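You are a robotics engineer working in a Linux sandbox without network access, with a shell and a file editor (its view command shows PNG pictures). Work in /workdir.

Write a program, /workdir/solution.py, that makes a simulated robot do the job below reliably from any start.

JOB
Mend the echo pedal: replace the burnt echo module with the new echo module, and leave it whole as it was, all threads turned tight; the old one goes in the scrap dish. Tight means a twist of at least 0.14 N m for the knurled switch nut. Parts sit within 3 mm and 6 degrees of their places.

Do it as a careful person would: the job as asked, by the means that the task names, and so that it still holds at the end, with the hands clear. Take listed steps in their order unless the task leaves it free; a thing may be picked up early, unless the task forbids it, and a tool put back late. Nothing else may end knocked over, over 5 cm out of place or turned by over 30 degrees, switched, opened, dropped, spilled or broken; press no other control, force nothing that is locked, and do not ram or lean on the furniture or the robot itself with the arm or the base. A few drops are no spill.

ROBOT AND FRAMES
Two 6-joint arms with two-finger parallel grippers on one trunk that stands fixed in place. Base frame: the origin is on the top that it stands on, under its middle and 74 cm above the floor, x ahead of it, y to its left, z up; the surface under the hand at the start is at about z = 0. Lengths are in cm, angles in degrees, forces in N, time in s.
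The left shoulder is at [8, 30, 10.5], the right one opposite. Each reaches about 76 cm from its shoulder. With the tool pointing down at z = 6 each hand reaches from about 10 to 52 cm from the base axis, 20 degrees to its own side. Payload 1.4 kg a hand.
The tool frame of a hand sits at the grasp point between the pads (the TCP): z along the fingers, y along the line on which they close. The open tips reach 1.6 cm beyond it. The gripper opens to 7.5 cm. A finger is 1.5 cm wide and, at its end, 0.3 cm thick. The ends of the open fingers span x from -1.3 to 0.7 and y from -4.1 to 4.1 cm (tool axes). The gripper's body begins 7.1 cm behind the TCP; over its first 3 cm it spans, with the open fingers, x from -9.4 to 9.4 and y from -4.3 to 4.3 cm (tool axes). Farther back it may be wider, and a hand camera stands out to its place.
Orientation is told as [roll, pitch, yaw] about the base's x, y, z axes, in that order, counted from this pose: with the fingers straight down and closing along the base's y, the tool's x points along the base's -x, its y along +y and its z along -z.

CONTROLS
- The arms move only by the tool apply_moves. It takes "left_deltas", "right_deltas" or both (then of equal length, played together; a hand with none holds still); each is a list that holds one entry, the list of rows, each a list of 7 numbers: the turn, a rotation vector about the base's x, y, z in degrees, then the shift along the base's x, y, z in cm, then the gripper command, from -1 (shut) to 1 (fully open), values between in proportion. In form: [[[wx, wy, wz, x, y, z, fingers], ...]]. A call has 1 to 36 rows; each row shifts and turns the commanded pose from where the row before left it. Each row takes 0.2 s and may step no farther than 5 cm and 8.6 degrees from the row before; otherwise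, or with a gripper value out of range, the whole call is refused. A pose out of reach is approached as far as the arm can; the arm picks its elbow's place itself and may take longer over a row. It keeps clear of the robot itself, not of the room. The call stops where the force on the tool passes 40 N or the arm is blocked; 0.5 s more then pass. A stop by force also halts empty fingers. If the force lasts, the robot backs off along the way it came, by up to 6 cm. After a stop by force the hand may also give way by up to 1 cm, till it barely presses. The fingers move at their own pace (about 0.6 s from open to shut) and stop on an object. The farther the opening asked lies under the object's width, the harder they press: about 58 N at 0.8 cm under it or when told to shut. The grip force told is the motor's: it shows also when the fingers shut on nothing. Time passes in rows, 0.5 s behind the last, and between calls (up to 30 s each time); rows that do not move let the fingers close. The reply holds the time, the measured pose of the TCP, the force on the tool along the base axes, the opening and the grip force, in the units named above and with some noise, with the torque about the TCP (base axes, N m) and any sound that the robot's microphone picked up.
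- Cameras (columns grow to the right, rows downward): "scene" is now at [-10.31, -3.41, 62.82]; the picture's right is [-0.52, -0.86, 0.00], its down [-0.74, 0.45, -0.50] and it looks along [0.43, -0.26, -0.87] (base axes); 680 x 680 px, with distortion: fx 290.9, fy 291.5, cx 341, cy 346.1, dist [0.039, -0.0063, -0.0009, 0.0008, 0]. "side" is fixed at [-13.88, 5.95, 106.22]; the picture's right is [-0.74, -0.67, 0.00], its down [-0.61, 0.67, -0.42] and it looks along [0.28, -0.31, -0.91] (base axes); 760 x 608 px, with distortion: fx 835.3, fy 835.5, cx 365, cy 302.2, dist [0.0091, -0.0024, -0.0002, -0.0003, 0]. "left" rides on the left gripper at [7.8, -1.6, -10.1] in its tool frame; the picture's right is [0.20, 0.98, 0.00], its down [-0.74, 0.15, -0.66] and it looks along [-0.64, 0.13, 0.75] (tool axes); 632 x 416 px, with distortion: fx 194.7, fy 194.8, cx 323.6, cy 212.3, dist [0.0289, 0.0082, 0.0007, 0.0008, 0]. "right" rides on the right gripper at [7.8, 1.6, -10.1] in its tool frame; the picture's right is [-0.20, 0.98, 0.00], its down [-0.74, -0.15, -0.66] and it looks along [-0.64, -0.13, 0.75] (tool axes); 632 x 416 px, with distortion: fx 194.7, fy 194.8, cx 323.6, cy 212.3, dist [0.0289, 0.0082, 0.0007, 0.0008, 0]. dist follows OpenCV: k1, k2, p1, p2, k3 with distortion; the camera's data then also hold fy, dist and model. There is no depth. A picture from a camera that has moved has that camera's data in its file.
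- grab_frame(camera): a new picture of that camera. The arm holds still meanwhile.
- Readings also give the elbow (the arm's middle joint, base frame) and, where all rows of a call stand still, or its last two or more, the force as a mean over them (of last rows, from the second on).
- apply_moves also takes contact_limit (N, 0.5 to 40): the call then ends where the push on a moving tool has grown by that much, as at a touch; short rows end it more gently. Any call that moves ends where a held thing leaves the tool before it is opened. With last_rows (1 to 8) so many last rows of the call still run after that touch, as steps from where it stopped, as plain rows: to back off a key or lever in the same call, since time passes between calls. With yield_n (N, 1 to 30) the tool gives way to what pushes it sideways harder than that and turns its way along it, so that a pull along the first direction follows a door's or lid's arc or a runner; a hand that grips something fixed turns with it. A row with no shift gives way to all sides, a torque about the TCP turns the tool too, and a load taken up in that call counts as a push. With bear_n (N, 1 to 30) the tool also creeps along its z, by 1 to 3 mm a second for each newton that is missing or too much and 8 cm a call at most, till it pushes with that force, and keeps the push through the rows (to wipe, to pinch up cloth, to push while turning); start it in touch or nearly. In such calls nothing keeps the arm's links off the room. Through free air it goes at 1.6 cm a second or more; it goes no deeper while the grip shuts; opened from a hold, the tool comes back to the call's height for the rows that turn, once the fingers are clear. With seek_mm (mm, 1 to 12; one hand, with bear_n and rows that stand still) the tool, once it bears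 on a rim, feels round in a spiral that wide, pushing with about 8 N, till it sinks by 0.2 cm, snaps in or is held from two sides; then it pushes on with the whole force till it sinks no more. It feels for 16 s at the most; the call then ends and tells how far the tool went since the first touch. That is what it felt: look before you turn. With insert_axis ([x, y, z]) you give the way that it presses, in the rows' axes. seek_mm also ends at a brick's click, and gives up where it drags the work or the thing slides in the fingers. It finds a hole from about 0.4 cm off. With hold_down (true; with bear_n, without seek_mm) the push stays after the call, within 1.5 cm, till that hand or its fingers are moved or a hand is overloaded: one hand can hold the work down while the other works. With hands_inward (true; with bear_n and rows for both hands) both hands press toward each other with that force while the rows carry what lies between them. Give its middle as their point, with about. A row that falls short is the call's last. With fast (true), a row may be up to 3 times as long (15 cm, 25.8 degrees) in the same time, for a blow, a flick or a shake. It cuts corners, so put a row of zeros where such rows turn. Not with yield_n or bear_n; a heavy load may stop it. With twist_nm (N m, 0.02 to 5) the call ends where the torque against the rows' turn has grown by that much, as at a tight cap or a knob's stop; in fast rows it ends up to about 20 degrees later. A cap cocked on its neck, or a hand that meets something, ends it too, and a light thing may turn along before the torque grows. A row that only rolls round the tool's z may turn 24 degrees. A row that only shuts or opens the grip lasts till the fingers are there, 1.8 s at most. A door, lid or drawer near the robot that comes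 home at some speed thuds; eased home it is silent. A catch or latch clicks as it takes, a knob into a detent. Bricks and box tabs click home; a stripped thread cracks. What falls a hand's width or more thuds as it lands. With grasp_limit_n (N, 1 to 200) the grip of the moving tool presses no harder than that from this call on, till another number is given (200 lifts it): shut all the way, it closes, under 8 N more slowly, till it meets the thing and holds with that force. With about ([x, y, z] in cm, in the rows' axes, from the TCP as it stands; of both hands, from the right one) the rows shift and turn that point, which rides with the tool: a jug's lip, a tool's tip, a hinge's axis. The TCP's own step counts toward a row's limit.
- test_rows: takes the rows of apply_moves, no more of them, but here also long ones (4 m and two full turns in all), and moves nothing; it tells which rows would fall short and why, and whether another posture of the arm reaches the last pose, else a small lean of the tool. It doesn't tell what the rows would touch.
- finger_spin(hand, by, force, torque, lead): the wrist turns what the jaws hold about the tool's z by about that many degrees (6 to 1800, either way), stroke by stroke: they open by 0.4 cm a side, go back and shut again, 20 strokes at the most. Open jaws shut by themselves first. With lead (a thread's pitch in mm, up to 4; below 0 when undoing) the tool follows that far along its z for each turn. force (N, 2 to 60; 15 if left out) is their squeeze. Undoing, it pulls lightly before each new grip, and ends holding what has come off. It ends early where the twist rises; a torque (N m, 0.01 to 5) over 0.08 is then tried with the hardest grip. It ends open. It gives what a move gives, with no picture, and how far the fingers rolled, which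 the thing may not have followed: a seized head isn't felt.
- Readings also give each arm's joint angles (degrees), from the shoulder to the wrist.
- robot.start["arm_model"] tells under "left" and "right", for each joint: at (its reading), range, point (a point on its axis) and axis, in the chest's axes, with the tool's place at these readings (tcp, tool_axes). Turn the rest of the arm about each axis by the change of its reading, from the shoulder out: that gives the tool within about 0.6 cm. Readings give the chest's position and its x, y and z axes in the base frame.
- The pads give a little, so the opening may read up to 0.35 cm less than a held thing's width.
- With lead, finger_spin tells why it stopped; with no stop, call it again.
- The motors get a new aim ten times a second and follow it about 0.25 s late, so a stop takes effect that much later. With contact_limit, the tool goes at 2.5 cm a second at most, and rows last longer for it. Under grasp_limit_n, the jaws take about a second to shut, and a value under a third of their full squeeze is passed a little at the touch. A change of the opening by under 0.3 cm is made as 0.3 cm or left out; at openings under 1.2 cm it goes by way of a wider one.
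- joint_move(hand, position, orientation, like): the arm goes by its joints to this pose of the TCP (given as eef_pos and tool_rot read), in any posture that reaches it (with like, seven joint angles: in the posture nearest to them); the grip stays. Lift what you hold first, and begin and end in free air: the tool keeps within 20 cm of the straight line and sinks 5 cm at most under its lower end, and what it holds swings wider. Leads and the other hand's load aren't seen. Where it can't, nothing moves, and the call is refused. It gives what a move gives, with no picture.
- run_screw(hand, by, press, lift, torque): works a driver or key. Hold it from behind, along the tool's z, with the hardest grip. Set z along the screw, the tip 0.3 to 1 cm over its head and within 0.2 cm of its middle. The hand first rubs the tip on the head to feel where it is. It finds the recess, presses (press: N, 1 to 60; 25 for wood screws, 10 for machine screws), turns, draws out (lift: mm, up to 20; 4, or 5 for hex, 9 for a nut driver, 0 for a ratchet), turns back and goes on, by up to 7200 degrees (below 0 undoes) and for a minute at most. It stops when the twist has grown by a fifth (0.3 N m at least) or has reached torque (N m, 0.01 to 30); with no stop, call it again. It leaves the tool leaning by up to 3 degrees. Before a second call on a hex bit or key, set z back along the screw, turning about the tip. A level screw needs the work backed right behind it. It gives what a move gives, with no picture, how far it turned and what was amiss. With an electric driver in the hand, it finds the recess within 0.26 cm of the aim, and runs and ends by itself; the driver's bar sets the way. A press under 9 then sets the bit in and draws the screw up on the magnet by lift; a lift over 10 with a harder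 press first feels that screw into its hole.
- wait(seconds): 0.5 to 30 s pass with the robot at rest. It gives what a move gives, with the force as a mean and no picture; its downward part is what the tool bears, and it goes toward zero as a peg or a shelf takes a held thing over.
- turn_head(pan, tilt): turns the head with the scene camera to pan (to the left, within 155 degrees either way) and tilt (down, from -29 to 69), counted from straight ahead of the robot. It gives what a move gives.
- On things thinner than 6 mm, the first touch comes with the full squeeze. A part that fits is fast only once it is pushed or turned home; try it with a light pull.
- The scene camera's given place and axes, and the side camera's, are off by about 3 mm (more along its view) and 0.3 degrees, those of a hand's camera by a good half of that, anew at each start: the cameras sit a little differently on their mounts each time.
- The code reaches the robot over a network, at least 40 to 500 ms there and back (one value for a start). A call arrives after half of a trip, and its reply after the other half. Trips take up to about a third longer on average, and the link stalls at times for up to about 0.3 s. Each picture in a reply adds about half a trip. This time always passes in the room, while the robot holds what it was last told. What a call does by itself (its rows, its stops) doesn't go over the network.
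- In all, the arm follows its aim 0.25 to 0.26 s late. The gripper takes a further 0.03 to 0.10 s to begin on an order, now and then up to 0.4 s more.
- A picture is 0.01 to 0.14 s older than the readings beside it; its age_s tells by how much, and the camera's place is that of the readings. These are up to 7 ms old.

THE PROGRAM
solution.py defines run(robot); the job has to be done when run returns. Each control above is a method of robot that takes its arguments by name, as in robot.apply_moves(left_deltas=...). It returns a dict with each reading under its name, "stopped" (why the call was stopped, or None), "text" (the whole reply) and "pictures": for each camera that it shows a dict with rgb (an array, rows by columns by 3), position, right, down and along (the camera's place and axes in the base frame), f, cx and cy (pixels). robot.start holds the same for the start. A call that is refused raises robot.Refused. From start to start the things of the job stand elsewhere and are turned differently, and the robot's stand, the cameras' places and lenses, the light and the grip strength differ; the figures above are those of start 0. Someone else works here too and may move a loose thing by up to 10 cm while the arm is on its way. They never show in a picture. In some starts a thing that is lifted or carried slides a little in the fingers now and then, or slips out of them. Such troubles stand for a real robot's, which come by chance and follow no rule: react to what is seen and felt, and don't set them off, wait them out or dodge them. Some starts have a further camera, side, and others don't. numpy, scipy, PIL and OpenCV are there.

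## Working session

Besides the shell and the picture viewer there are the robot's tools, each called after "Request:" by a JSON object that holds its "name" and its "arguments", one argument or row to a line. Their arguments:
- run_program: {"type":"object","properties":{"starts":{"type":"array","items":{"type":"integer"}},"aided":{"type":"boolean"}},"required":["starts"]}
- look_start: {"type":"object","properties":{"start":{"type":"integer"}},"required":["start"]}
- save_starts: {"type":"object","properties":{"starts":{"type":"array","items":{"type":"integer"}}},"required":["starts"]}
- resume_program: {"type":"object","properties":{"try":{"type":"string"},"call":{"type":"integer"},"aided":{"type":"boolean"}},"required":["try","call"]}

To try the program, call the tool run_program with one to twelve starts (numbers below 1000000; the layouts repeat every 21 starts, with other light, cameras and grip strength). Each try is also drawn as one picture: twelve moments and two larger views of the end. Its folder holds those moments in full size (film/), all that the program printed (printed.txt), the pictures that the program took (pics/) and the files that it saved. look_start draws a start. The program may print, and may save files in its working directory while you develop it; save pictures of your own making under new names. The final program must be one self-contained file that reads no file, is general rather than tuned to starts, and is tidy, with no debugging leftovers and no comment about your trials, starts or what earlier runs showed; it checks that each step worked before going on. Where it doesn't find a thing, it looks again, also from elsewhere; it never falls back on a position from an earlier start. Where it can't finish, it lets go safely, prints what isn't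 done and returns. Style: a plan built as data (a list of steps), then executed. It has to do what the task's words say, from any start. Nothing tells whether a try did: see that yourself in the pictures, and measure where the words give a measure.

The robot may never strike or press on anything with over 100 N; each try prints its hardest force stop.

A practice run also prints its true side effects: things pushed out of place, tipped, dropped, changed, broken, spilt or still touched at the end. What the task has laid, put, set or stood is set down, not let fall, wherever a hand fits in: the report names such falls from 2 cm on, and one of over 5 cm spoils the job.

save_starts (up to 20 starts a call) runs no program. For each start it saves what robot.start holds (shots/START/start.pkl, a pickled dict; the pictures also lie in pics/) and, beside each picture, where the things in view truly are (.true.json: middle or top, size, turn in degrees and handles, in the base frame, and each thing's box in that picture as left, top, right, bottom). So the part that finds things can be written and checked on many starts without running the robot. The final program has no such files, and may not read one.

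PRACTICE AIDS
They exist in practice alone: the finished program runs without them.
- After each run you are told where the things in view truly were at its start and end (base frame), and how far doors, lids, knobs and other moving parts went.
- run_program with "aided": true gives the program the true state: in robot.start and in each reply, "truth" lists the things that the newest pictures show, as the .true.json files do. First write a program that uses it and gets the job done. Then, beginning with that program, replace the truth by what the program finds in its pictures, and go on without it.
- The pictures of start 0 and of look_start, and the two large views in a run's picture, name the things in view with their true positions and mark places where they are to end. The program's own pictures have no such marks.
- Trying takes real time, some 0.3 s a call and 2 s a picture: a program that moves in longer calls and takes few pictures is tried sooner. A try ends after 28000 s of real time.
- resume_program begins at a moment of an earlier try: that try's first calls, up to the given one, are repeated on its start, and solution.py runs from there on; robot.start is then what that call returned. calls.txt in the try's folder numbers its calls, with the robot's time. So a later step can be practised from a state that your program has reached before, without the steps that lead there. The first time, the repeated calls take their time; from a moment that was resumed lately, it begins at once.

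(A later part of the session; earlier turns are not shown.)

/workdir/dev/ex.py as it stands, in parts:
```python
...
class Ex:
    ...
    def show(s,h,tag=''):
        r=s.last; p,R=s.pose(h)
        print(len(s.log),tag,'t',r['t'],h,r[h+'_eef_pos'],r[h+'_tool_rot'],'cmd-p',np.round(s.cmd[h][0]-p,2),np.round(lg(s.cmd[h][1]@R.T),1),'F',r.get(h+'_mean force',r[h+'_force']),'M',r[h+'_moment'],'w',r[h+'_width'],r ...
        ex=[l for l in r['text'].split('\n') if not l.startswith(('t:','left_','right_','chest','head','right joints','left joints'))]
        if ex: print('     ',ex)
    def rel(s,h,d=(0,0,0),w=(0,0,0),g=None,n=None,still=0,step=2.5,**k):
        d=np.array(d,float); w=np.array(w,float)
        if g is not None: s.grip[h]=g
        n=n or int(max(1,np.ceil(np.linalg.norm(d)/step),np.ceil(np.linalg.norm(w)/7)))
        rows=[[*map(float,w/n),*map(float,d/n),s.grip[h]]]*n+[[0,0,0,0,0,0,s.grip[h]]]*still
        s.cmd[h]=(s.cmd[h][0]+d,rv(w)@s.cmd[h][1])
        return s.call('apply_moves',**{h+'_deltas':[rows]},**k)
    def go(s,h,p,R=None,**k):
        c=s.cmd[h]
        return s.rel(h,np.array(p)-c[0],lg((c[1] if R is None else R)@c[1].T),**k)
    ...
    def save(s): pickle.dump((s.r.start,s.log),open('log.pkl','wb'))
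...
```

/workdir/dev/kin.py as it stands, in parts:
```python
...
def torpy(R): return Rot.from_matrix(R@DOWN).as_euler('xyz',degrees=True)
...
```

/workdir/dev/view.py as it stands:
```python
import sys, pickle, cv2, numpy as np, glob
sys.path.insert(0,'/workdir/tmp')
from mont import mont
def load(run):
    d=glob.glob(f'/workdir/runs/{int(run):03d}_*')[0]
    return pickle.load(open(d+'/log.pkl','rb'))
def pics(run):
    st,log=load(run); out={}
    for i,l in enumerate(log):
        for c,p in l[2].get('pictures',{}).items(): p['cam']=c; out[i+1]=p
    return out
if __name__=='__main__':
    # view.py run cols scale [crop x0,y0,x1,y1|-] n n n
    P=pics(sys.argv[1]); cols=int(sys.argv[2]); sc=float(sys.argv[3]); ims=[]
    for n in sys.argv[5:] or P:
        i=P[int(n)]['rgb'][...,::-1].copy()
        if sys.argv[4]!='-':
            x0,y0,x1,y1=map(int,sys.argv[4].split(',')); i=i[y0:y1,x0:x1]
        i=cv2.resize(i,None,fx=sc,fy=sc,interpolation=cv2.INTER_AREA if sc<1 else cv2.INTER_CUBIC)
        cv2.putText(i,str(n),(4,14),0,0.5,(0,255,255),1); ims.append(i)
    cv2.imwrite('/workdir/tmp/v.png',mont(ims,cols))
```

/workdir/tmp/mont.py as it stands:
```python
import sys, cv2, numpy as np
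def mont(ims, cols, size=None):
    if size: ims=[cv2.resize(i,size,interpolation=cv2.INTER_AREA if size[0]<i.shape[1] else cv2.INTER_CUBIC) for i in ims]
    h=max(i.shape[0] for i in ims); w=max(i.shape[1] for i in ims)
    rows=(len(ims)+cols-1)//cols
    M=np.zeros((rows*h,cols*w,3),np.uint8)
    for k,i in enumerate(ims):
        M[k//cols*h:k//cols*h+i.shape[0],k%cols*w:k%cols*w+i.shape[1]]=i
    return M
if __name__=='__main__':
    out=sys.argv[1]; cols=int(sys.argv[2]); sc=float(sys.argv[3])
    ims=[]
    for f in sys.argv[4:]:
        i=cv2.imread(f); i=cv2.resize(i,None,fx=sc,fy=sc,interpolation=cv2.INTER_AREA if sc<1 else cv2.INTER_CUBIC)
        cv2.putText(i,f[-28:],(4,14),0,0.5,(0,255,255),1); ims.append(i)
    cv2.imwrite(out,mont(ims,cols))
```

View /workdir/tmp/v.png

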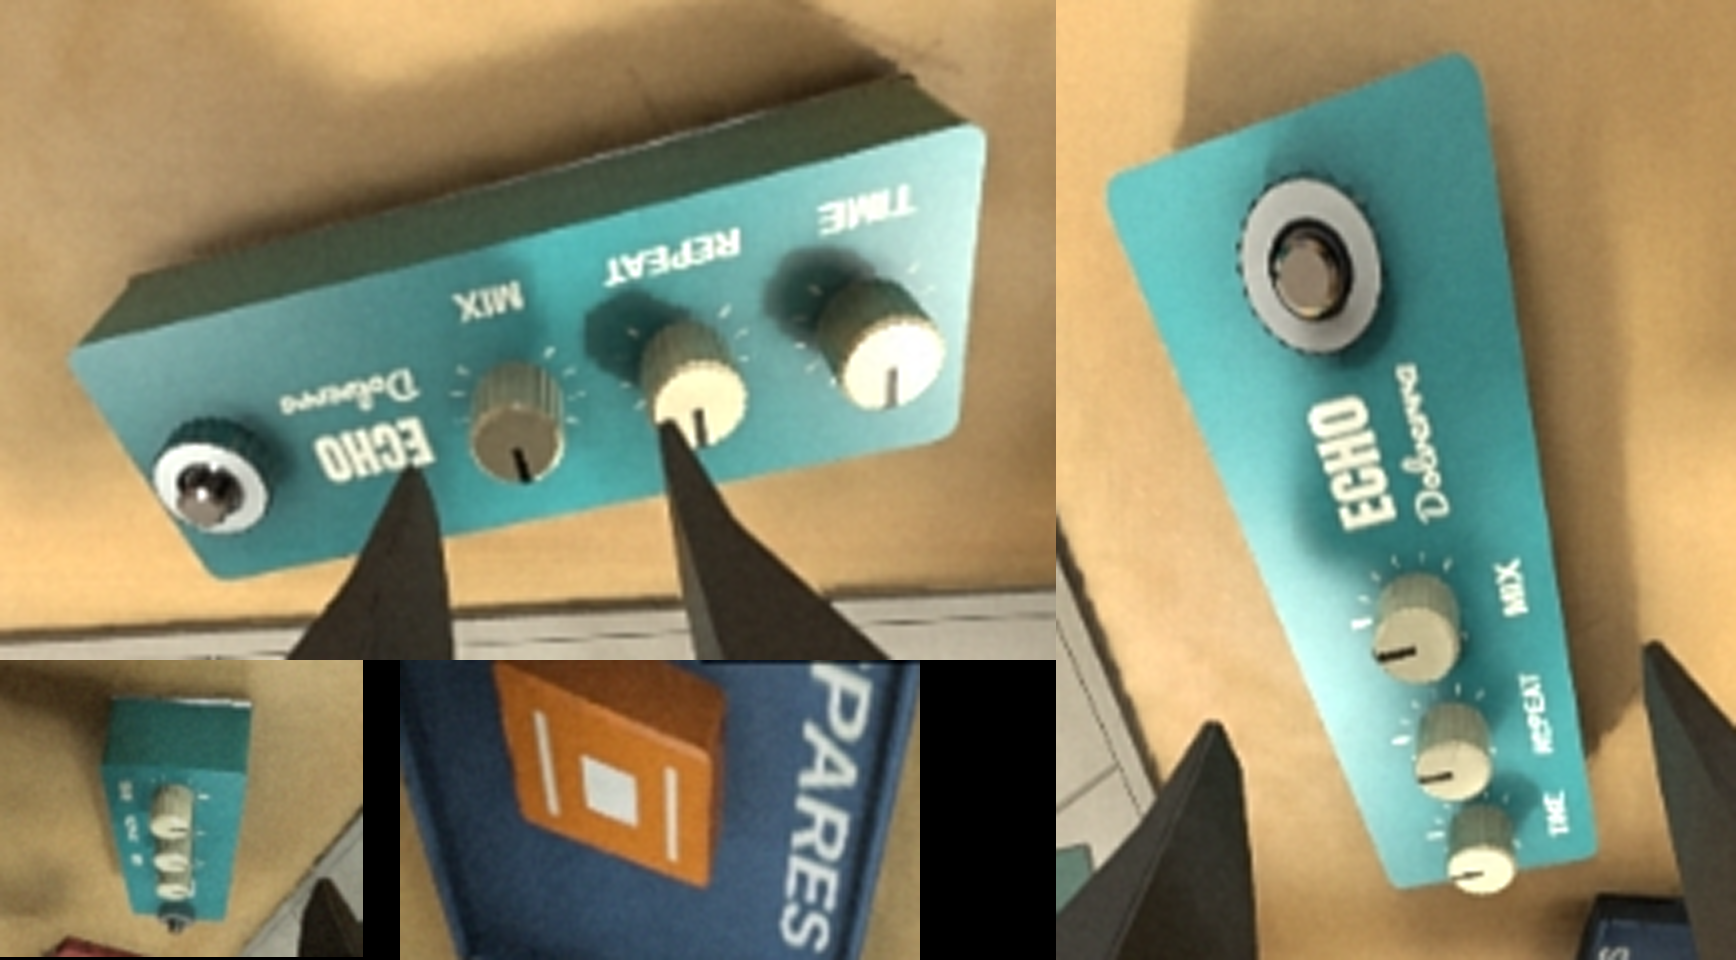

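```bash
cd /workdir; cat > dev/geo.py <<'E'
import cv2
import numpy as np
from scipy.spatial import ConvexHull
from scipy.spatial.transform import Rotation

# ---------------------------------------------------------------- poses (4 x 4, cm and degrees)

DOWN = np.diag([-1.0, 1.0, -1.0])
UP = np.array([0.0, 0.0, 1.0])


def turn(vector):
    return Rotation.from_rotvec(np.asarray(vector, float), degrees=True).as_matrix()


def turn_of(matrix):
    return Rotation.from_matrix(matrix[:3, :3]).as_rotvec(degrees=True)


def pose(position=(0, 0, 0), rotation=None):
    out = np.eye(4)
    out[:3, 3] = position
    if rotation is not None:
        out[:3, :3] = rotation
    return out


def flat(x=0.0, y=0.0, z=0.0, yaw=0.0):
    return pose((x, y, z), turn((0, 0, yaw)))


def inv(frame):
    return pose(-frame[:3, :3].T @ frame[:3, 3], frame[:3, :3].T)


def carry(frame, points):
    return np.asarray(points, float) @ frame[:3, :3].T + frame[:3, 3]


def yaw_of(frame):
    return float(np.degrees(np.arctan2(frame[1, 0], frame[0, 0])))


def tilt_of(frame):
    return float(np.degrees(np.arccos(np.clip(frame[2, 2], -1, 1))))


def wrap(angle, period=360.0):
    return (angle + period / 2) % period - period / 2


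def nudge(frame, step):
    """Shifts a frame by step[:3] and turns it about its origin by step[3:], in its parent's axes."""
    return pose(frame[:3, 3] + step[:3], turn(step[3:]) @ frame[:3, :3])


def gap(goal, frame):
    """The step that nudges frame onto goal."""
    return np.r_[goal[:3, 3] - frame[:3, 3], turn_of(goal[:3, :3] @ frame[:3, :3].T)]


def norm(vector, axis=None):
    return np.linalg.norm(vector, axis=axis)


class View:
    """One picture with its camera; frame is the camera's pose as the robot tells it."""

    def __init__(self, picture):
        self.rgb = np.asarray(picture["rgb"])
        axes = np.column_stack([picture[k] for k in ("right", "down", "along")])
        self.frame = pose(picture["position"], Rotation.from_matrix(axes).as_matrix())
        self.focal = np.array([picture["f"], picture.get("fy", picture["f"])], float)
        self.centre = np.array([picture["cx"], picture["cy"]], float)
        self.dist = np.asarray(picture.get("dist", np.zeros(5)), float)
        self.size = np.array(self.rgb.shape[1::-1])
        self.image = np.sqrt(self.rgb.astype(np.float32) / 255 + 0.04)
        self.blurred = {}

    def project(self, points):
        """Pixels of points given in the camera's axes."""
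        z = np.maximum(points[..., 2], 0.05)
        x, y = points[..., 0] / z, points[..., 1] / z
        k1, k2, p1, p2, k3 = self.dist
        r2 = np.minimum(x * x + y * y, 5.0)
        scale = 1 + r2 * (k1 + r2 * (k2 + r2 * k3))
        u = x * scale + 2 * p1 * x * y + p2 * (r2 + 2 * x * x)
        v = y * scale + p1 * (r2 + 2 * y * y) + 2 * p2 * x * y
        return np.stack([u, v], -1) * self.focal + self.centre

    def rays(self, pixels):
        """Directions, in the camera's axes, through pixels."""
        pixels = np.asarray(pixels, float)
        out = np.ones(pixels.shape[:-1] + (3,))
        out[..., :2] = (pixels - self.centre) / self.focal
        for _ in range(12):
            out[..., :2] += 0.7 * (pixels - self.project(out)) / self.focal
        return out

    def inside(self, pixels, margin=2):
        return np.all((pixels >= margin) & (pixels <= self.size - 1 - margin), axis=-1)

    def sample(self, pixels, blur=0.0, image=None):
        if image is None:
            if blur not in self.blurred:
                self.blurred[blur] = cv2.GaussianBlur(self.image, (0, 0), blur) if blur else self.image
            image = self.blurred[blur]
        grid = np.ascontiguousarray(pixels, np.float32)
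        return cv2.remap(image, grid, None, cv2.INTER_LINEAR, borderMode=cv2.BORDER_REPLICATE)
E
cat > dev/fit0.py <<'E'
from geo import *
def rrect(L,W,r,ds=0.25):
    pts=[];tan=[]
    for k,(sx,sy) in enumerate([(1,1),(-1,1),(-1,-1),(1,-1)]):
        c=np.array([sx*(L/2-r),sy*(W/2-r)])
        for a in np.radians(90*k+np.array([22,45,68])):
            pts.append(c+r*np.array([np.cos(a),np.sin(a)])); tan.append([-np.sin(a),np.cos(a)])
        a=np.radians(90*k+90); p=c+r*np.array([np.cos(a),np.sin(a)]); t=np.array([-np.sin(a),np.cos(a)])
        ln=(L if k%2==0 else W)-2*r
        for s in np.arange(ds/2,ln,ds): pts.append(p+t*s); tan.append(t)
    return np.array(pts),np.array(tan)
def match(v,T,P,D,reach):
    X=carry(T,P); u=v.project(X); t=v.project(carry(T,P+0.01*D))-u; t/=norm(t,1)[:,None]; n=t[:,::-1]*[1,-1]
    s=np.arange(-reach-1,reach+1.01,0.5)
    pr=v.sample(u[:,None]+n[:,None]*s[None,:,None],0.6)
    g=norm(pr[:,2:]-pr[:,:-2],2); s=s[1:-1]
    w=g*np.exp(-0.5*(s/(0.6*reach))**2)
    pk=(g[:,1:-1]>=g[:,:-2])&(g[:,1:-1]>=g[:,2:])
    k=np.argmax(w[:,1:-1]*pk,1)+1; i=np.arange(len(k))
    a,b,c=g[i,k-1],g[i,k],g[i,k+1]
    off=s[k]+0.5*np.clip(0.5*(a-c)/np.minimum(a-2*b+c,-1e-6),-1,1)
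    return u,n,off,np.clip(b/0.06,0,1)*v.inside(u)
def fit(v,T,P,D,reaches=(16,12,8,5,3,2,2,2)):
    for reach in reaches:
        u,n,off,w=match(v,T,P,D,reach)
        Jm=np.stack([((v.project(carry(nudge(T,e*1e-3),P))-u)*n).sum(1)/1e-3 for e in np.eye(6)],1)
        d=np.zeros(6); pri=np.diag([1,1,1,.1,.1,.1])*(reach/4)**2
        for it in range(6):
            r=off-Jm@d; ww=w/(1+(r/(0.2*reach))**2)**2 if it else w
            d=np.linalg.solve(Jm.T@(Jm*ww[:,None])+pri,Jm.T@(ww*off))
        T=nudge(T,d)
    return T,np.median(np.abs(r)),np.mean(np.abs(r)<0.5)
def rect(v,T,x0,x1,y0,y1,z,res=40):
    xs,ys=np.meshgrid(np.arange(x0,x1,1/res),np.arange(y1,y0,-1/res))
    return cv2.remap(v.rgb,v.project(carry(T,np.stack([xs,ys,np.full_like(xs,z)],-1))).astype(np.float32),None,cv2.INTER_CUBIC)
def teal_init(v,T,z=3.7):
    return T
E
cat > tmp/t1.py <<'E'
import sys; sys.path.insert(0,'dev')
from fit0 import *
from view import *
np.set_printoptions(precision=2,suppress=True,linewidth=200)
p,t=rrect(16,5.8,0.4); P=np.c_[p,np.full(len(p),3.7)]; D=np.c_[t,np.zeros(len(p))]
W=flat(24.33,-7.65,0,-77)
ims=[]
st,log=load(4)
for n,pic in pics(4).items():
    if pic['cam']!='right': continue
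    v=View(pic); T,m,f=fit(v,inv(v.frame)@W,P,D)
    C=W@inv(T)  # true camera
    r=[l[2] for l in log[:n] if 'right_eef_pos' in l[2]][-1]
    tool=pose(r['right_eef_pos'],Rotation.from_euler('xyz',r['right_tool_rot'],degrees=True).as_matrix()@DOWN)
    print(n,round(m,2),round(f,2),'tcp true-read',gap(C@inv(v.frame)@tool,tool), (inv(tool)@v.frame)[:3,3])
    if n in(3,6,44,52,54,57): ims.append(rect(v,T,-9,9,-4,4,3.7)[...,::-1])
cv2.imwrite('tmp/v.png',mont(ims,2))
E
python3 tmp/t1.py
```

```text
3 0.09 0.97 tcp true-read [-0.19  0.48 -0.05  0.26 -1.84 -2.13] [ 7.71  1.58 -9.97]
6 0.11 0.93 tcp true-read [-0.19  0.34  0.01  0.53 -1.43 -1.96] [ 7.66  1.6  -9.95]
12 0.09 0.94 tcp true-read [-0.24  0.43  0.01  0.42 -1.56 -1.85] [ 7.72  1.59 -9.96]
18 0.1 0.91 tcp true-read [-0.12  0.34 -0.02  0.4  -1.44 -2.08] [ 7.74  1.55 -9.93]
24 0.1 0.93 tcp true-read [-0.13  0.32 -0.    0.43 -1.45 -2.1 ] [ 7.72  1.61 -9.94]
30 0.11 0.92 tcp true-read [-0.24  0.41  0.    0.41 -1.49 -1.83] [ 7.7   1.63 -9.94]
36 0.11 0.91 tcp true-read [-0.24  0.44 -0.03  0.48 -1.54 -1.9 ] [ 7.71  1.61 -9.94]
42 0.1 0.9 tcp true-read [-0.23  0.39 -0.04  0.41 -1.52 -1.93] [  7.69   1.57 -10.01]
44 0.08 0.95 tcp true-read [-0.22  0.4   0.    0.43 -1.48 -1.84] [ 7.71  1.58 -9.95]
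46 0.08 0.94 tcp true-read [-0.2   0.37 -0.01  0.47 -1.46 -1.92] [ 7.7   1.6  -9.97]
48 0.08 0.95 tcp true-read [-0.21  0.4  -0.    0.42 -1.49 -1.89] [ 7.69  1.59 -9.96]
50 0.09 0.93 tcp true-read [-0.21  0.38  0.    0.5  -1.51 -1.84] [ 7.68  1.59 -9.96]
52 0.08 0.95 tcp true-read [-0.28  0.43 -0.02  0.17 -0.99 -2.15] [ 7.71  1.58 -9.95]
54 0.11 0.96 tcp true-read [-0.41  0.35 -0.06  0.43 -0.59 -1.97] [ 7.73  1.54 -9.99]
57 0.1 0.9 tcp true-read [-0.48  0.56  0.04  0.57 -0.34 -1.66] [  7.77   1.54 -10.  ]
63 0.11 0.89 tcp true-read [-0.48  0.51  0.05  0.76 -0.28 -1.6 ] [ 7.76  1.53 -9.99]
```

View /workdir/tmp/v.png

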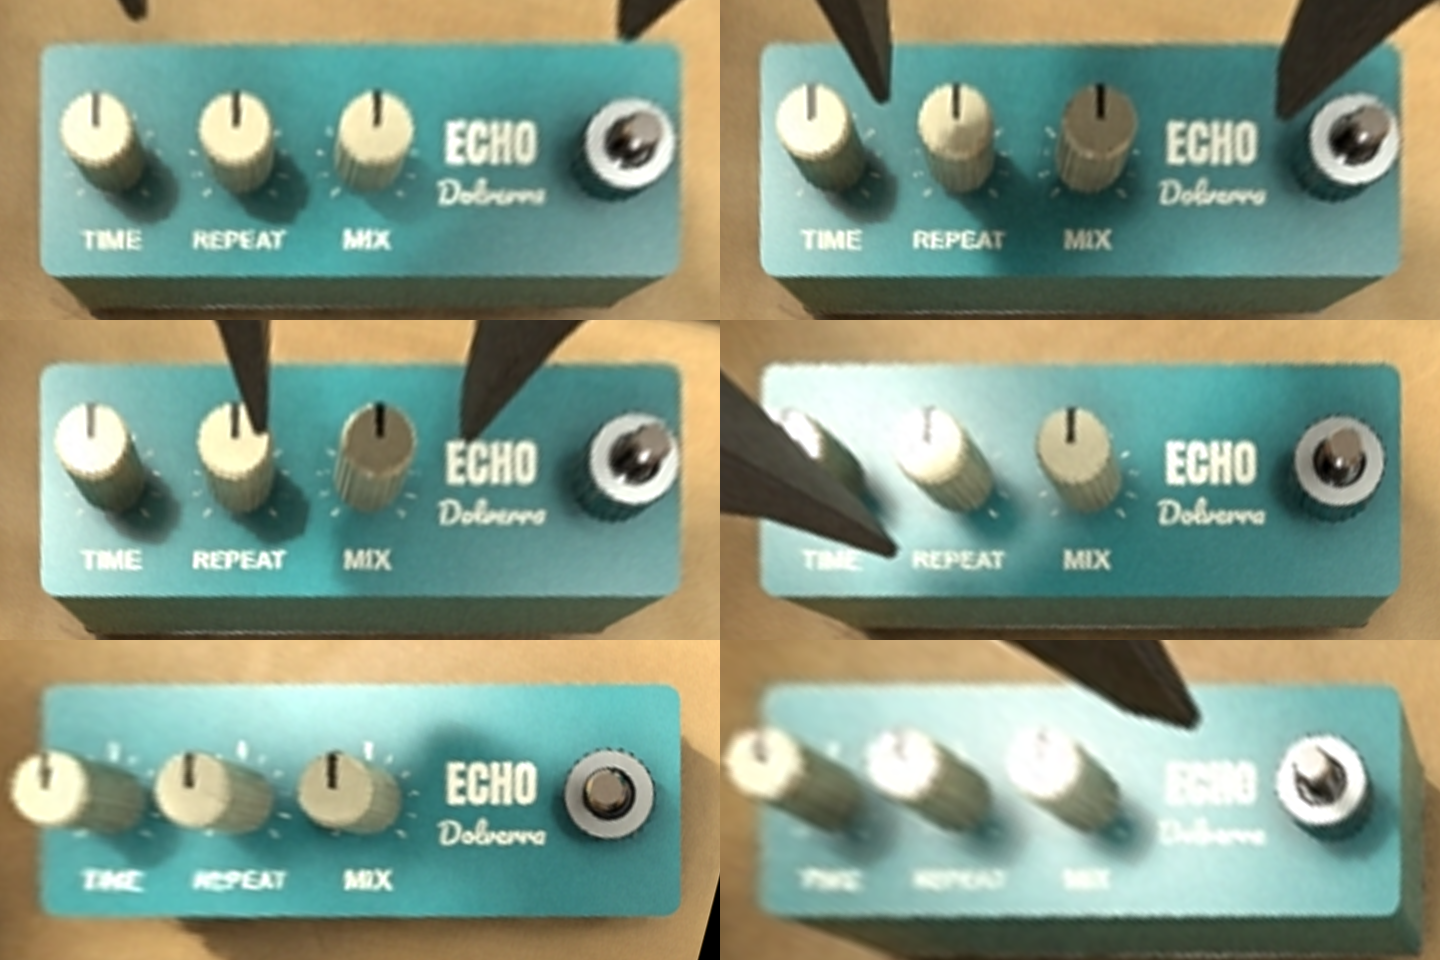

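```bash
cd /workdir; cat > dev/ex2.py <<'E'
from ex import *
import kin
from fit0 import *
np.set_printoptions(precision=2,suppress=True,linewidth=200)
_p,_t=rrect(16,5.8,0.4); CP=np.c_[_p,np.full(len(_p),3.7)]; CD=np.c_[_t,np.zeros(len(_p))]
def tool(x,y,z,yaw,pitch=0): return pose((x,y,z),turn((0,0,yaw))@turn((0,pitch,0))@DOWN)
class Ex2(Ex):
    def __init__(s,robot):
        super().__init__(robot); s.ped={}
        for h in s.grip: s.grip[h]=float(np.clip(s.last[h+'_width']/3.75-1,-1,1))
    def T(s,h): return pose(*s.pose(h))
    def truth(s,name):
        for l in [l[2] for l in s.log[::-1]]+[s.r.start]:
            t=[t for t in l.get('truth',[]) if t['name']==name]
            if t: return t
    def W(s):
        t=s.truth('echo pedal base')[0]; return flat(*t['centre'][:2],0,t['yaw'])
    def see(s,h):
        v=View(s.pic(h)); T,m,f=fit(v,inv(v.frame)@s.ped.get(h,s.W()),CP,CD)
        s.ped[h]=v.frame@T; L=inv(s.ped[h])@s.T(h)
        print('   fit',round(m,2),round(f,2),'tcp in pedal',L[:3,3],kin.torpy(L[:3,:3]))
    def to(s,h,G,tol=0.04,it=4,**k):
        s.go(h,G[:3,3],G[:3,:3],**k)
        for i in range(it):
            e=gap(G,s.T(h))
            if norm(e[:3])<tol: break
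            s.rel(h,e[:3]*0.8,e[3:]*0.6)
        s.show(h,'to')
    def at(s,h,L,**k): s.to(h,s.ped.get(h,s.W())@L,**k)
    def tr(s):
        print('   TRUTH',[(t['name'][-6:],t['centre'],t['yaw'],t['tilt']) for t in s.log[-1][2]['truth'] if any(k in t['name'] for k in('echo pedal b','echo pedal c','module','nut','knob'))])
def G(w): return w/3.75-1
E
cat > solution.py <<'E'
import sys; sys.path.insert(0,'/workdir/dev')
from ex2 import *
def run(robot):
    e=Ex2(robot); h='right'
    try:
        e.rel(h,(-6,0,0))
        e.at(h,tool(0.2,0,10,180),g=G(3.5),it=0); e.see(h)
        e.at(h,tool(0.2,0,7.5,180)); e.see(h)
        e.at(h,tool(0.2,0,5.6,180)); e.see(h)
        e.rel(h,g=-1,still=3); e.show(h); e.see(h)
        for i in range(8):
            e.rel(h,(0,0,0.3),still=2); e.show(h,'pull')
            if i%2: e.see(h); e.tr()
        e.pic('side')
    finally: e.save()
E
```

```text
(no output)
```

Request:
{"name": "run_program", "arguments": {
  "starts": [8],
  "aided": true
}}

```text
start 8: the program ran to its end; ended at 33 s after 30 calls; force stops 0; side effects: ep knob2 is still touched; picture: runs/005_start8/film.png
truly, at the start (base frame, cm): echo pedal base middle [24.3, -7.7, 2.7], turned -77.0 degrees; echo pedal cover middle [24.3, -7.6, 2.2], turned -77.0 degrees; new echo module middle [14.2, 10.8, 1.3], turned -95.0 degrees; knurled switch nut middle [25.8, -13.8, 4.1], turned -77.0 degrees; pedal knob middle [22.9, -1.6, 4.6], turned -77.0 degrees; pedal knob middle [23.6, -4.7, 4.6], turned -77.0 degrees; pedal knob middle [24.4, -7.8, 4.6], turned -77.0 degrees; scrap dish top [22.5, -40.2, 0.4], turned -106.0 degrees; patch lead middle [34.7, 33.7, 0.7]; power plug middle [46.7, 31.6, 0.9], turned -90.0 degrees;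 power plug middle [46.7, 35.6, 0.9], turned -90.0 degrees; power plug middle [46.7, 38.8, 0.9], turned -90.0 degrees; patch lead middle [34.7, 40.9, 0.7]; patch plug middle [24.8, 31.6, 1.1], turned -90.0 degrees; patch lead tray middle [31.2, 40.8, 0.5], turned -90.0 degrees; power plug middle [46.7, 42.8, 0.9], turned -90.0 degrees
truly, at the end (base frame, cm): echo pedal base middle [24.3, -7.6, 4.0], turned -76.0 degrees; echo pedal cover middle [24.3, -7.6, 3.5], turned -76.0 degrees; new echo module middle [14.2, 10.8, 1.3], turned -95.0 degrees; knurled switch nut middle [25.8, -13.7, 5.5], turned -76.0 degrees; pedal knob middle [22.9, -1.6, 5.9], turned -76.0 degrees; pedal knob middle [23.6, -4.7, 5.9], turned -76.0 degrees; pedal knob middle [24.4, -7.8, 5.9], turned -76.0 degrees; patch lead middle [34.7, 33.7, 0.7]; power plug middle [46.7, 31.6, 0.9], turned -90.0 degrees; power plug middle [46.7, 35.6, 0.9], turned -90.0 degrees; power plug middle [46.7, 38.8, 0.9], turned -90.0 degrees; patch lead middle [34.7, 40.9, 0.7]; patch plug middle [24.8, 31.6, 1.1], turned -90.0 degrees; patch lead tray middle [31.2, 40.8, 0.5], turned -90.0 degrees; power plug middle [46.7, 42.8, 0.9], turned -90.0 degrees; patch plug middle [24.8, 35.6, 1.1], turned -90.0 degrees
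.0, 0), ('l knob', [22.9, -1.7, 4.6], -77.0, 0), ('l knob', [23.6, -4.8, 4.6], -77.0, 0), ('l knob', [24.4, -7.9, 4.6], -77.0, 0)]
21 pull t 23.9 right [24.83, -8.14, 5.95] [1.5, 0.3, 104.9] cmd-p [0.08 0.08 0.53] [ 0.1 -0.2 -0. ] F [-1.76, -2.66, -5.5] M [-0.04, -0.07, -0.02] w 1.59 54.8 q [55.5, 12.5, 105.8, 63.1, 89.2, -49.4] 
22 pull t 25.3 right [24.79, -8.17, 6.12] [1.7, 0.4, 104.9] cmd-p [0.12 0.11 0.66] [ 0.2 -0.3 -0. ] F [-0.96, -1.47, -5.75] M [-0.07, -0.06, -0.01] w 1.59 54.3 q [55.5, 12.5, 105.5, 63.6, 89.2, -49.4] 
23 pic right
   fit 0.18 0.74 tcp in pedal [0.18 0.04 5.7 ] [   2.96   -0.14 -179.97]
   TRUTH [('l base', [24.3, -7.6, 3.1], -77.0, 0), (' cover', [24.3, -7.6, 2.6], -77.0, 0), ('module', [14.2, 10.8, 1.3], -95.0, 0), ('ch nut', [25.8, -13.7, 4.6], -76.0, 0), ('l knob', [22.9, -1.6, 5.0], -77.0, 0), ('l knob', [23.7, -4.7, 5.0], -77.0, 0), ('l knob', [24.4, -7.8, 5.0], -77.0, 0)]
24 pull t 27.2 right [24.77, -8.22, 6.32] [1.8, 0.5, 104.9] cmd-p [0.14 0.16 0.76] [ 0.3 -0.4 -0. ] F [-0.73, -1.23, -6.28] M [-0.02, -0.07, -0.01] w 1.59 53.6 q [55.5, 12.4, 105.1, 64.2, 89.2, -49.4] 
25 pull t 28.6 right [24.81, -8.14, 6.6] [1.8, 0.5, 104.9] cmd-p [0.1  0.08 0.78] [ 0.3 -0.4 -0. ] F [-2.09, -2.62, -6.0] M [-0.03, -0.08, -0.01] w 1.59 54.1 q [55.5, 12.4, 104.4, 64.9, 89.2, -49.4] 
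26 pic right
   fit 0.18 0.75 tcp in pedal [ 0.14 -0.    5.67] [   1.52   -0.15 -179.98]
   TRUTH [('l base', [24.4, -7.6, 3.5], -77.0, 1), (' cover', [24.4, -7.6, 3.0], -77.0, 1), ('module', [14.2, 10.8, 1.3], -95.0, 0), ('ch nut', [25.8, -13.7, 5.0], -76.0, 1), ('l knob', [22.9, -1.6, 5.4], -77.0, 1), ('l knob', [23.7, -4.7, 5.4], -77.0, 1), ('l knob', [24.4, -7.8, 5.5], -77.0, 1)]
27 pull t 30.5 right [24.76, -8.17, 6.8] [2.0, 0.7, 104.9] cmd-p [0.15 0.11 0.88] [ 0.6 -0.5 -0. ] F [-0.77, -0.85, -7.04] M [-0.02, -0.07, 0.04] w 1.59 54.0 q [55.5, 12.4, 103.9, 65.6, 89.2, -49.4] 
28 pull t 32.0 right [24.77, -8.17, 7.06] [2.1, 0.7, 105.0] cmd-p [0.14 0.11 0.92] [ 0.6 -0.6 -0.1] F [0.16, -0.35, -6.3] M [0.0, -0.07, 0.03] w 1.59 53.9 q [55.5, 12.4, 103.4, 66.2, 89.2, -49.4] 
29 pic right
   fit 0.24 0.74 tcp in pedal [0.15 0.   5.68] [   1.65   -0.15 -179.94]
   TRUTH [('l base', [24.3, -7.6, 4.0], -76.0, 1), (' cover', [24.3, -7.6, 3.5], -76.0, 1), ('module', [14.2, 10.8, 1.3], -95.0, 0), ('ch nut', [25.8, -13.7, 5.5], -76.0, 1), ('l knob', [22.9, -1.6, 5.9], -76.0, 1), ('l knob', [23.6, -4.7, 5.9], -76.0, 1), ('l knob', [24.4, -7.8, 5.9], -76.0, 1)]
30 pic side
```

```bash
cd /workdir; cat > solution.py <<'E'
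import sys; sys.path.insert(0,'/workdir/dev')
from ex2 import *
def run(robot):
    e=Ex2(robot)
    try:
        e.rel('right',(-8,0,2)); e.rel('left',(-12,0,4))
        e.to('right',tool(20,-14,22,90,-55),it=0)
        e.to('left',tool(22,8,8,0),it=1); e.pic('right'); e.pic('side'); e.pic('left')
        e.rel('left',g=-1,still=3); e.pic('right'); e.pic('left')
        e.to('left',tool(22,12,8,-90),it=1); e.pic('right'); e.pic('side')
        e.rel('left',g=1,still=3); e.pic('right')
        e.to('left',tool(22,8,8,-150),it=1); e.pic('right')
        e.to('left',tool(22,8,8,0),it=1)
        e.to('right',tool(20,-8,12,90,-45),it=0); e.pic('right')
        e.rel('left',g=-1,still=3); e.pic('right')
    finally: e.save()
E
```

```text
(no output)
```

Request:
{"name": "run_program", "arguments": {
  "starts": [25],
  "aided": true
}}

```text
start 25: the program ran to its end; ended at 32 s after 26 calls; force stops 0; side effects: none; picture: runs/006_start25/film.png
truly, at the start (base frame, cm): echo pedal base middle [23.4, -19.7, 2.7], turned -61.0 degrees; echo pedal cover middle [23.4, -19.7, 2.2], turned -61.0 degrees; new echo module middle [16.4, 6.5, 1.3], turned -92.0 degrees; knurled switch nut middle [26.4, -25.3, 4.1], turned -61.0 degrees; pedal knob middle [20.4, -14.3, 4.6], turned -61.0 degrees; pedal knob middle [21.9, -17.1, 4.6], turned -61.0 degrees; pedal knob middle [23.5, -19.9, 4.6], turned -61.0 degrees; scrap dish top [19.5, -40.4, 0.4], turned -82.0 degrees; patch lead middle [34.7, 33.7, 0.7]; power plug middle [46.7, 31.6, 0.9], turned -90.0 degrees; power plug middle [46.7, 35.6, 0.9], turned -90.0 degrees; power plug middle [46.7, 38.8, 0.9], turned -90.0 degrees; patch lead middle [34.7, 40.9, 0.7]; patch plug middle [24.8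, 31.6, 1.1], turned -90.0 degrees; patch lead tray middle [31.2, 40.8, 0.5], turned -90.0 degrees; power plug middle [46.7, 42.8, 0.9], turned -90.0 degrees
truly, at the end (base frame, cm): echo pedal base middle [23.4, -19.7, 2.7], turned -61.0 degrees; echo pedal cover middle [23.4, -19.7, 2.2], turned -61.0 degrees; new echo module middle [16.1, 3.5, 1.3], turned -92.0 degrees; knurled switch nut middle [26.4, -25.3, 4.1], turned -61.0 degrees; pedal knob middle [20.4, -14.3, 4.6], turned -61.0 degrees; pedal knob middle [21.9, -17.1, 4.6], turned -61.0 degrees; pedal knob middle [23.5, -19.9, 4.6], turned -61.0 degrees; scrap dish top [19.5, -40.4, 0.4], turned -82.0 degrees; spares dish middle [16.8, 6.4, 0.7], turned -92.0 degrees; echo pedal leaflet middle [43.7, -11.0, 13.3], turned -90.0 degrees; patch plug middle [24.8, 31.6, 1.1], turned -90.0 degrees; patch plug middle [24.8, 35.6, 1.1], turned -90.0 degrees; patch lead middle [34.7, 33.7, 0.7]; patch plug middle [24.8, 38.8, 1.1], turned -90.0 degrees; scrap dish middle [19.5, -40.4, 0.7], turned -82.0 degrees; patch lead tray middle [31.2, 40.8, 0.5], turned -90.0 degrees
3 to t 6.8 right [19.98, -14.05, 21.96] [-0.1, -54.7, 89.6] cmd-p [0.02 0.05 0.04] [0.3 0.1 0.5] F [0.7, -0.8, 3.1] M [-0.12, 0.01, -0.07] w 7.51 0.1 q [19.6, -32.2, 115.1, 71.3, 40.0, -57.8] 
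5 to t 10.2 left [21.98, 8.03, 7.96] [0.1, 0.4, -0.1] cmd-p [ 0.15 -0.17 -0.08] [-0.2 -0.6  0.2] F [-1.6, 2.4, 0.0] M [0.01, 0.03, -0.01] w 7.51 0.0 q [47.1, 7.2, 107.3, 65.8, 89.8, 47.0] 
6 pic right
7 pic side
8 pic left
10 pic right
11 pic left
13 to t 16.6 left [21.94, 12.13, 8.04] [0.1, 0.0, -89.8] cmd-p [-0.01 -0.12 -0.02] [-0.2 -0.  -0.4] F [-2.9, 2.3, -2.3] M [-0.04, -0.01, 0.12] w 0.0 34.5 q [54.4, 1.3, 113.4, 65.2, 90.0, -35.4] 
14 pic right
15 pic side
17 pic right
19 to t 22.0 left [21.96, 8.0, 7.96] [-0.1, 0.0, -149.9] cmd-p [-0.07  0.09  0.04] [-0.1 -0.1 -0.3] F [2.6, -2.1, 1.0] M [0.0, -0.02, 0.04] w 7.51 0.0 q [63.3, 0.9, 114.1, 65.2, 90.0, -86.5] 
20 pic right
22 to t 27.9 left [21.95, 8.1, 7.98] [0.2, 0.2, 0.2] cmd-p [-0.08 -0.04  0.  ] [-0.3 -0.3  0. ] F [2.2, -2.0, 0.7] M [0.02, 0.04, -0.12] w 7.51 0.1 q [47.1, 7.0, 107.6, 65.7, 90.0, 47.2] 
23 to t 29.5 right [19.97, -8.14, 12.11] [-0.4, -45.3, 90.3] cmd-p [ 0.03  0.14 -0.11] [-0.3  0.3 -0. ] F [1.2, -0.7, 2.8] M [-0.05, 0.07, 0.09] w 7.51 0.0 q [43.4, -27.8, 133.5, 39.4, 59.0, -36.8] 
24 pic right
26 pic right
```

```bash
cd /workdir; cut -c1-260 runs/006*/printed.txt; python3 dev/view.py 6 3 0.9 -
```

```text
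3 to t 6.8 right [19.98, -14.05, 21.96] [-0.1, -54.7, 89.6] cmd-p [0.02 0.05 0.04] [0.3 0.1 0.5] F [0.7, -0.8, 3.1] M [-0.12, 0.01, -0.07] w 7.51 0.1 q [19.6, -32.2, 115.1, 71.3, 40.0, -57.8] 
5 to t 10.2 left [21.98, 8.03, 7.96] [0.1, 0.4, -0.1] cmd-p [ 0.15 -0.17 -0.08] [-0.2 -0.6  0.2] F [-1.6, 2.4, 0.0] M [0.01, 0.03, -0.01] w 7.51 0.0 q [47.1, 7.2, 107.3, 65.8, 89.8, 47.0] 
6 pic right
7 pic side
8 pic left
10 pic right
11 pic left
13 to t 16.6 left [21.94, 12.13, 8.04] [0.1, 0.0, -89.8] cmd-p [-0.01 -0.12 -0.02] [-0.2 -0.  -0.4] F [-2.9, 2.3, -2.3] M [-0.04, -0.01, 0.12] w 0.0 34.5 q [54.4, 1.3, 113.4, 65.2, 90.0, -35.4] 
14 pic right
15 pic side
17 pic right
19 to t 22.0 left [21.96, 8.0, 7.96] [-0.1, 0.0, -149.9] cmd-p [-0.07  0.09  0.04] [-0.1 -0.1 -0.3] F [2.6, -2.1, 1.0] M [0.0, -0.02, 0.04] w 7.51 0.0 q [63.3, 0.9, 114.1, 65.2, 90.0, -86.5] 
20 pic right
22 to t 27.9 left [21.95, 8.1, 7.98] [0.2, 0.2, 0.2] cmd-p [-0.08 -0.04  0.  ] [-0.3 -0.3  0. ] F [2.2, -2.0, 0.7] M [0.02, 0.04, -0.12] w 7.51 0.1 q [47.1, 7.0, 107.6, 65.7, 90.0, 47.2] 
23 to t 29.5 right [19.97, -8.14, 12.11] [-0.4, -45.3, 90.3] cmd-p [ 0.03  0.14 -0.11] [-0.3  0.3 -0. ] F [1.2, -0.7, 2.8] M [-0.05, 0.07, 0.09] w 7.51 0.0 q [43.4, -27.8, 133.5, 39.4, 59.0, -36.8] 
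24 pic right
26 pic right
```

View /workdir/tmp/v.png

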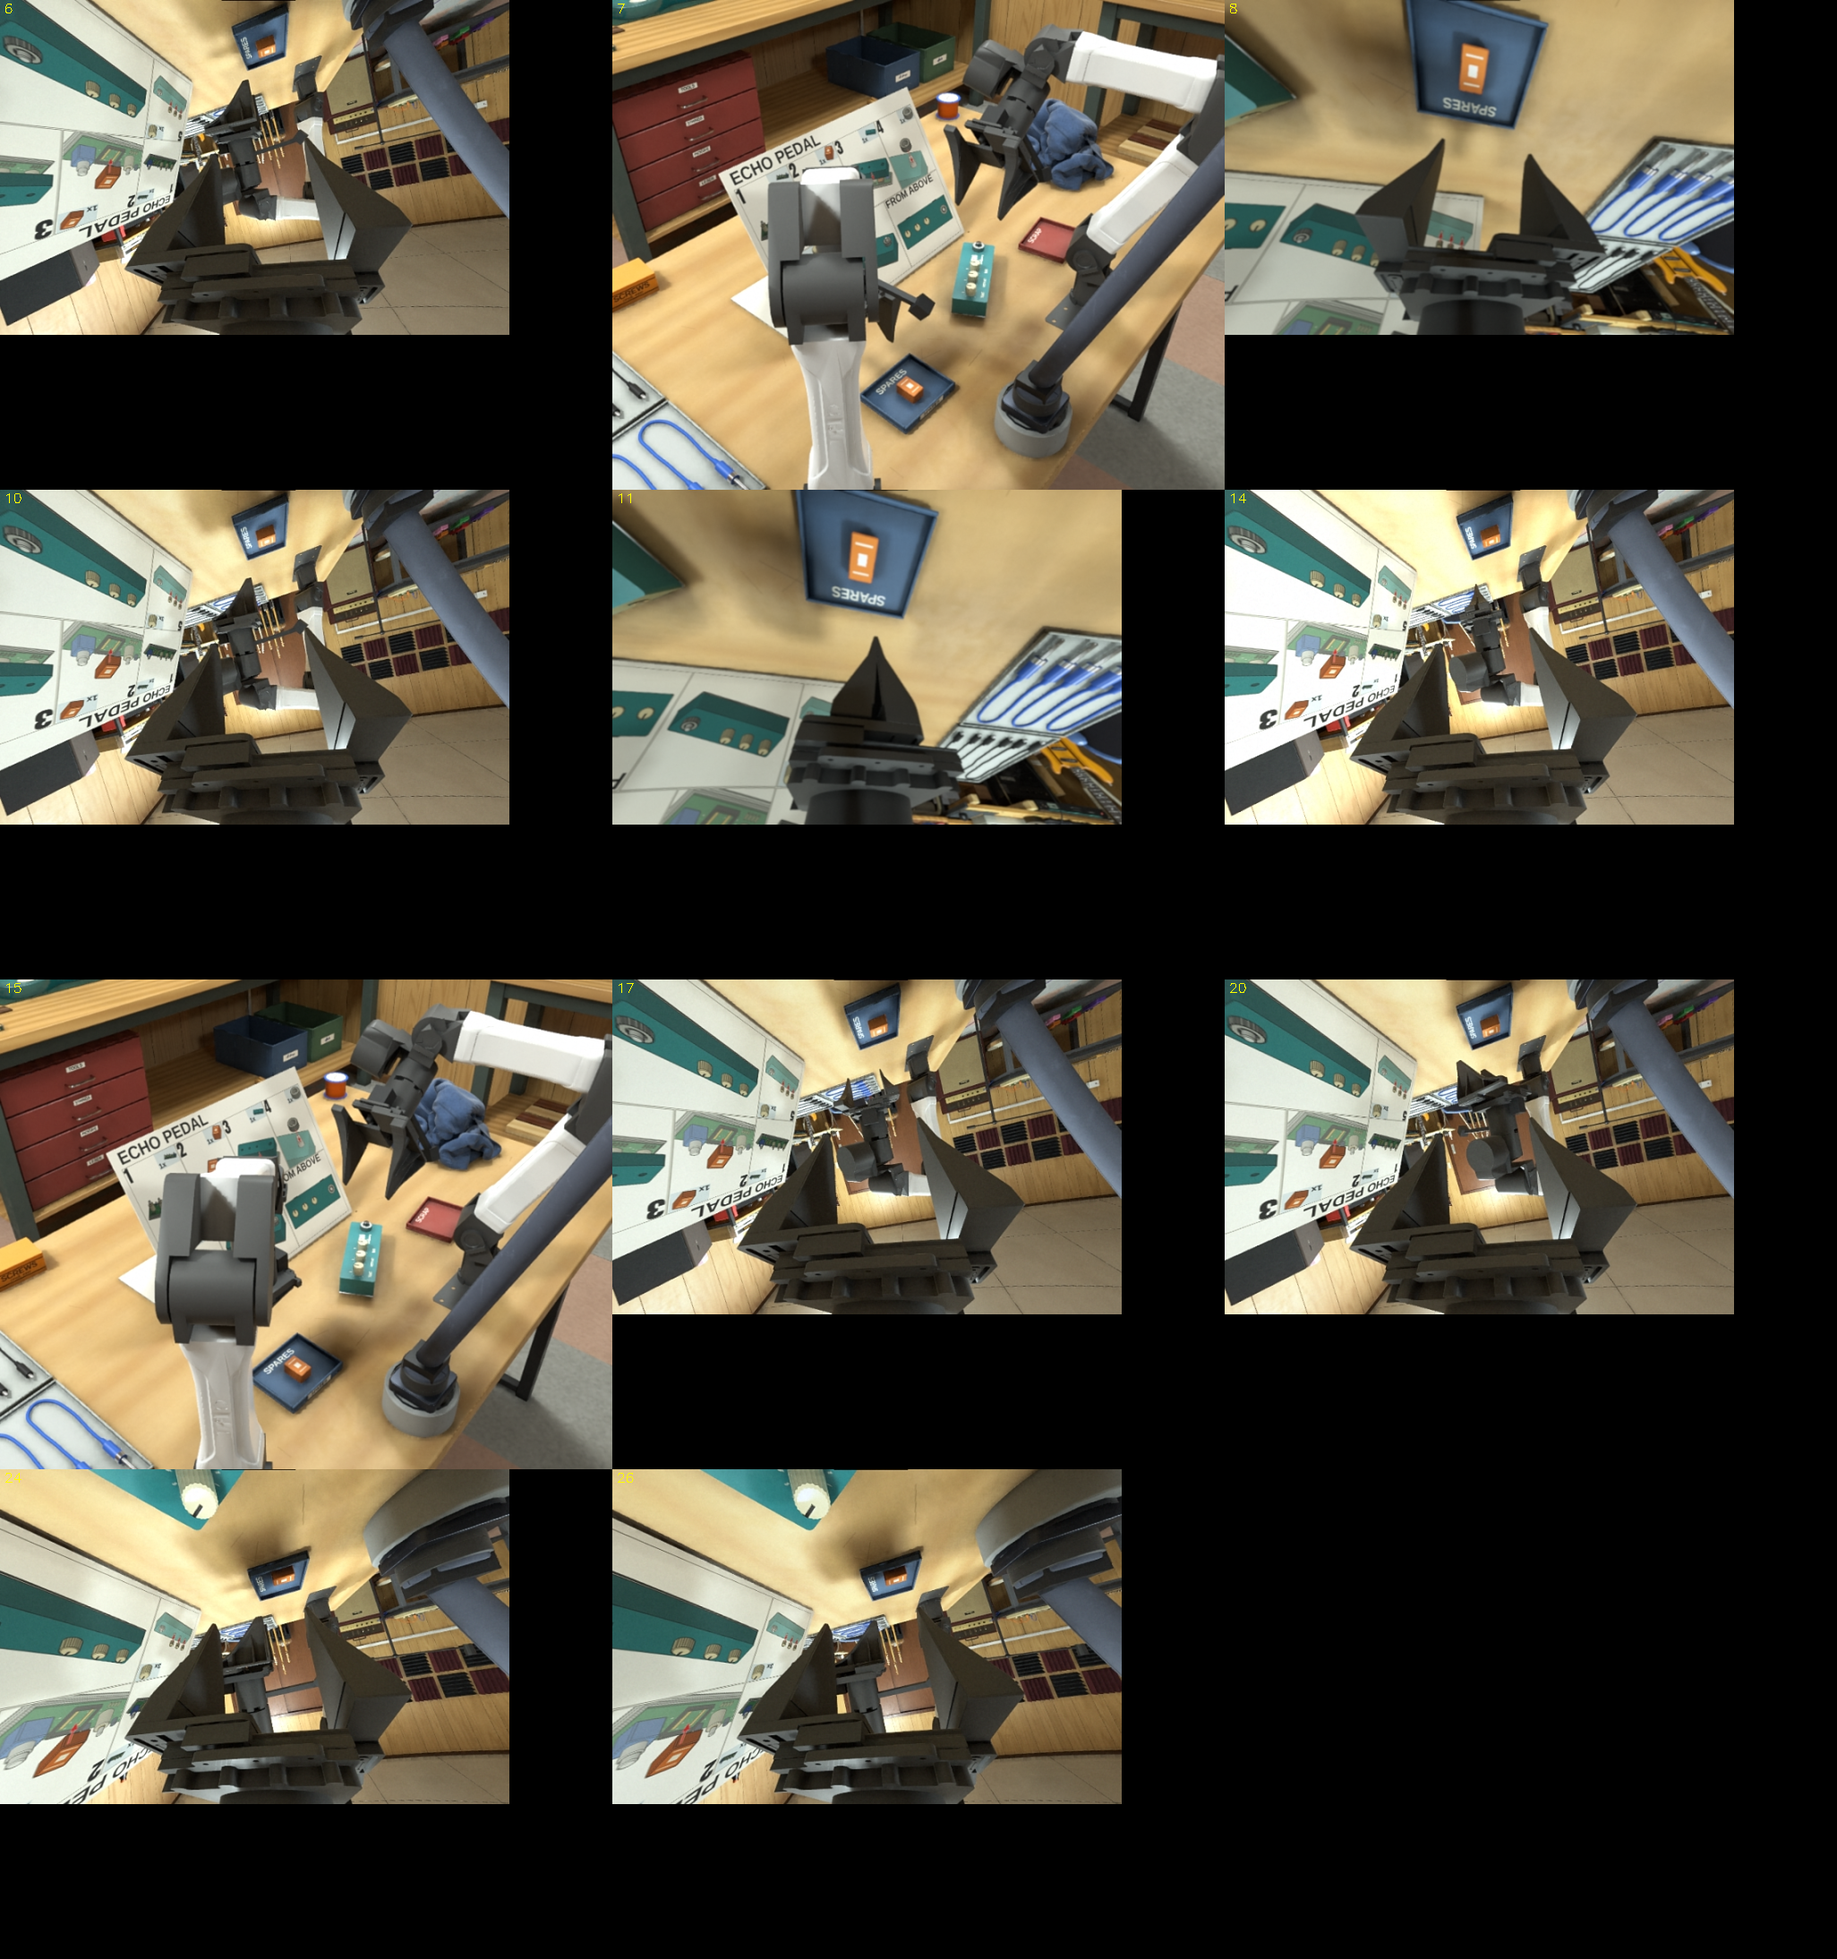

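```bash
cd /workdir; cat > tmp/t2.py <<'E'
import sys; sys.path.insert(0,'dev')
from fit0 import *
from view import *
st,log=load(6); P=pics(6)
def toolat(n,h):
    r=[l[2] for l in log[:n] if 'right_eef_pos' in l[2]][-1]
    return pose(r[h+'_eef_pos'],Rotation.from_euler('xyz',r[h+'_tool_rot'],degrees=True).as_matrix()@DOWN)
def grid(n,h,axis,off,res=22):
    v=View(P[n]); T=inv(v.frame)@toolat(n,h)
    a,z=np.meshgrid(np.arange(-15,13,1/res),np.arange(-28,4,1/res))
    X=np.stack([a,a*0+off,z] if axis==0 else [a*0+off,a,z],-1)
    im=cv2.remap(v.rgb,v.project(carry(T,X)).astype(np.float32),None,cv2.INTER_CUBIC)[...,::-1]
    im=(255*(im/255.)**0.6).astype(np.uint8).copy()
    for k in range(-14,13,2):
        for j in range(-28,4,2): cv2.circle(im,(int((k+15)*res),int((j+28)*res)),2 if k and j else 3,(0,0,255) if k and j else (0,255,0),-1)
    return im
cv2.imwrite('tmp/v.png',mont([grid(10,'left',0,0),grid(17,'left',1,-4.4),grid(15,'right',1,-4.4)],3))
E
python3 tmp/t2.py
```

```text
(no output)
```

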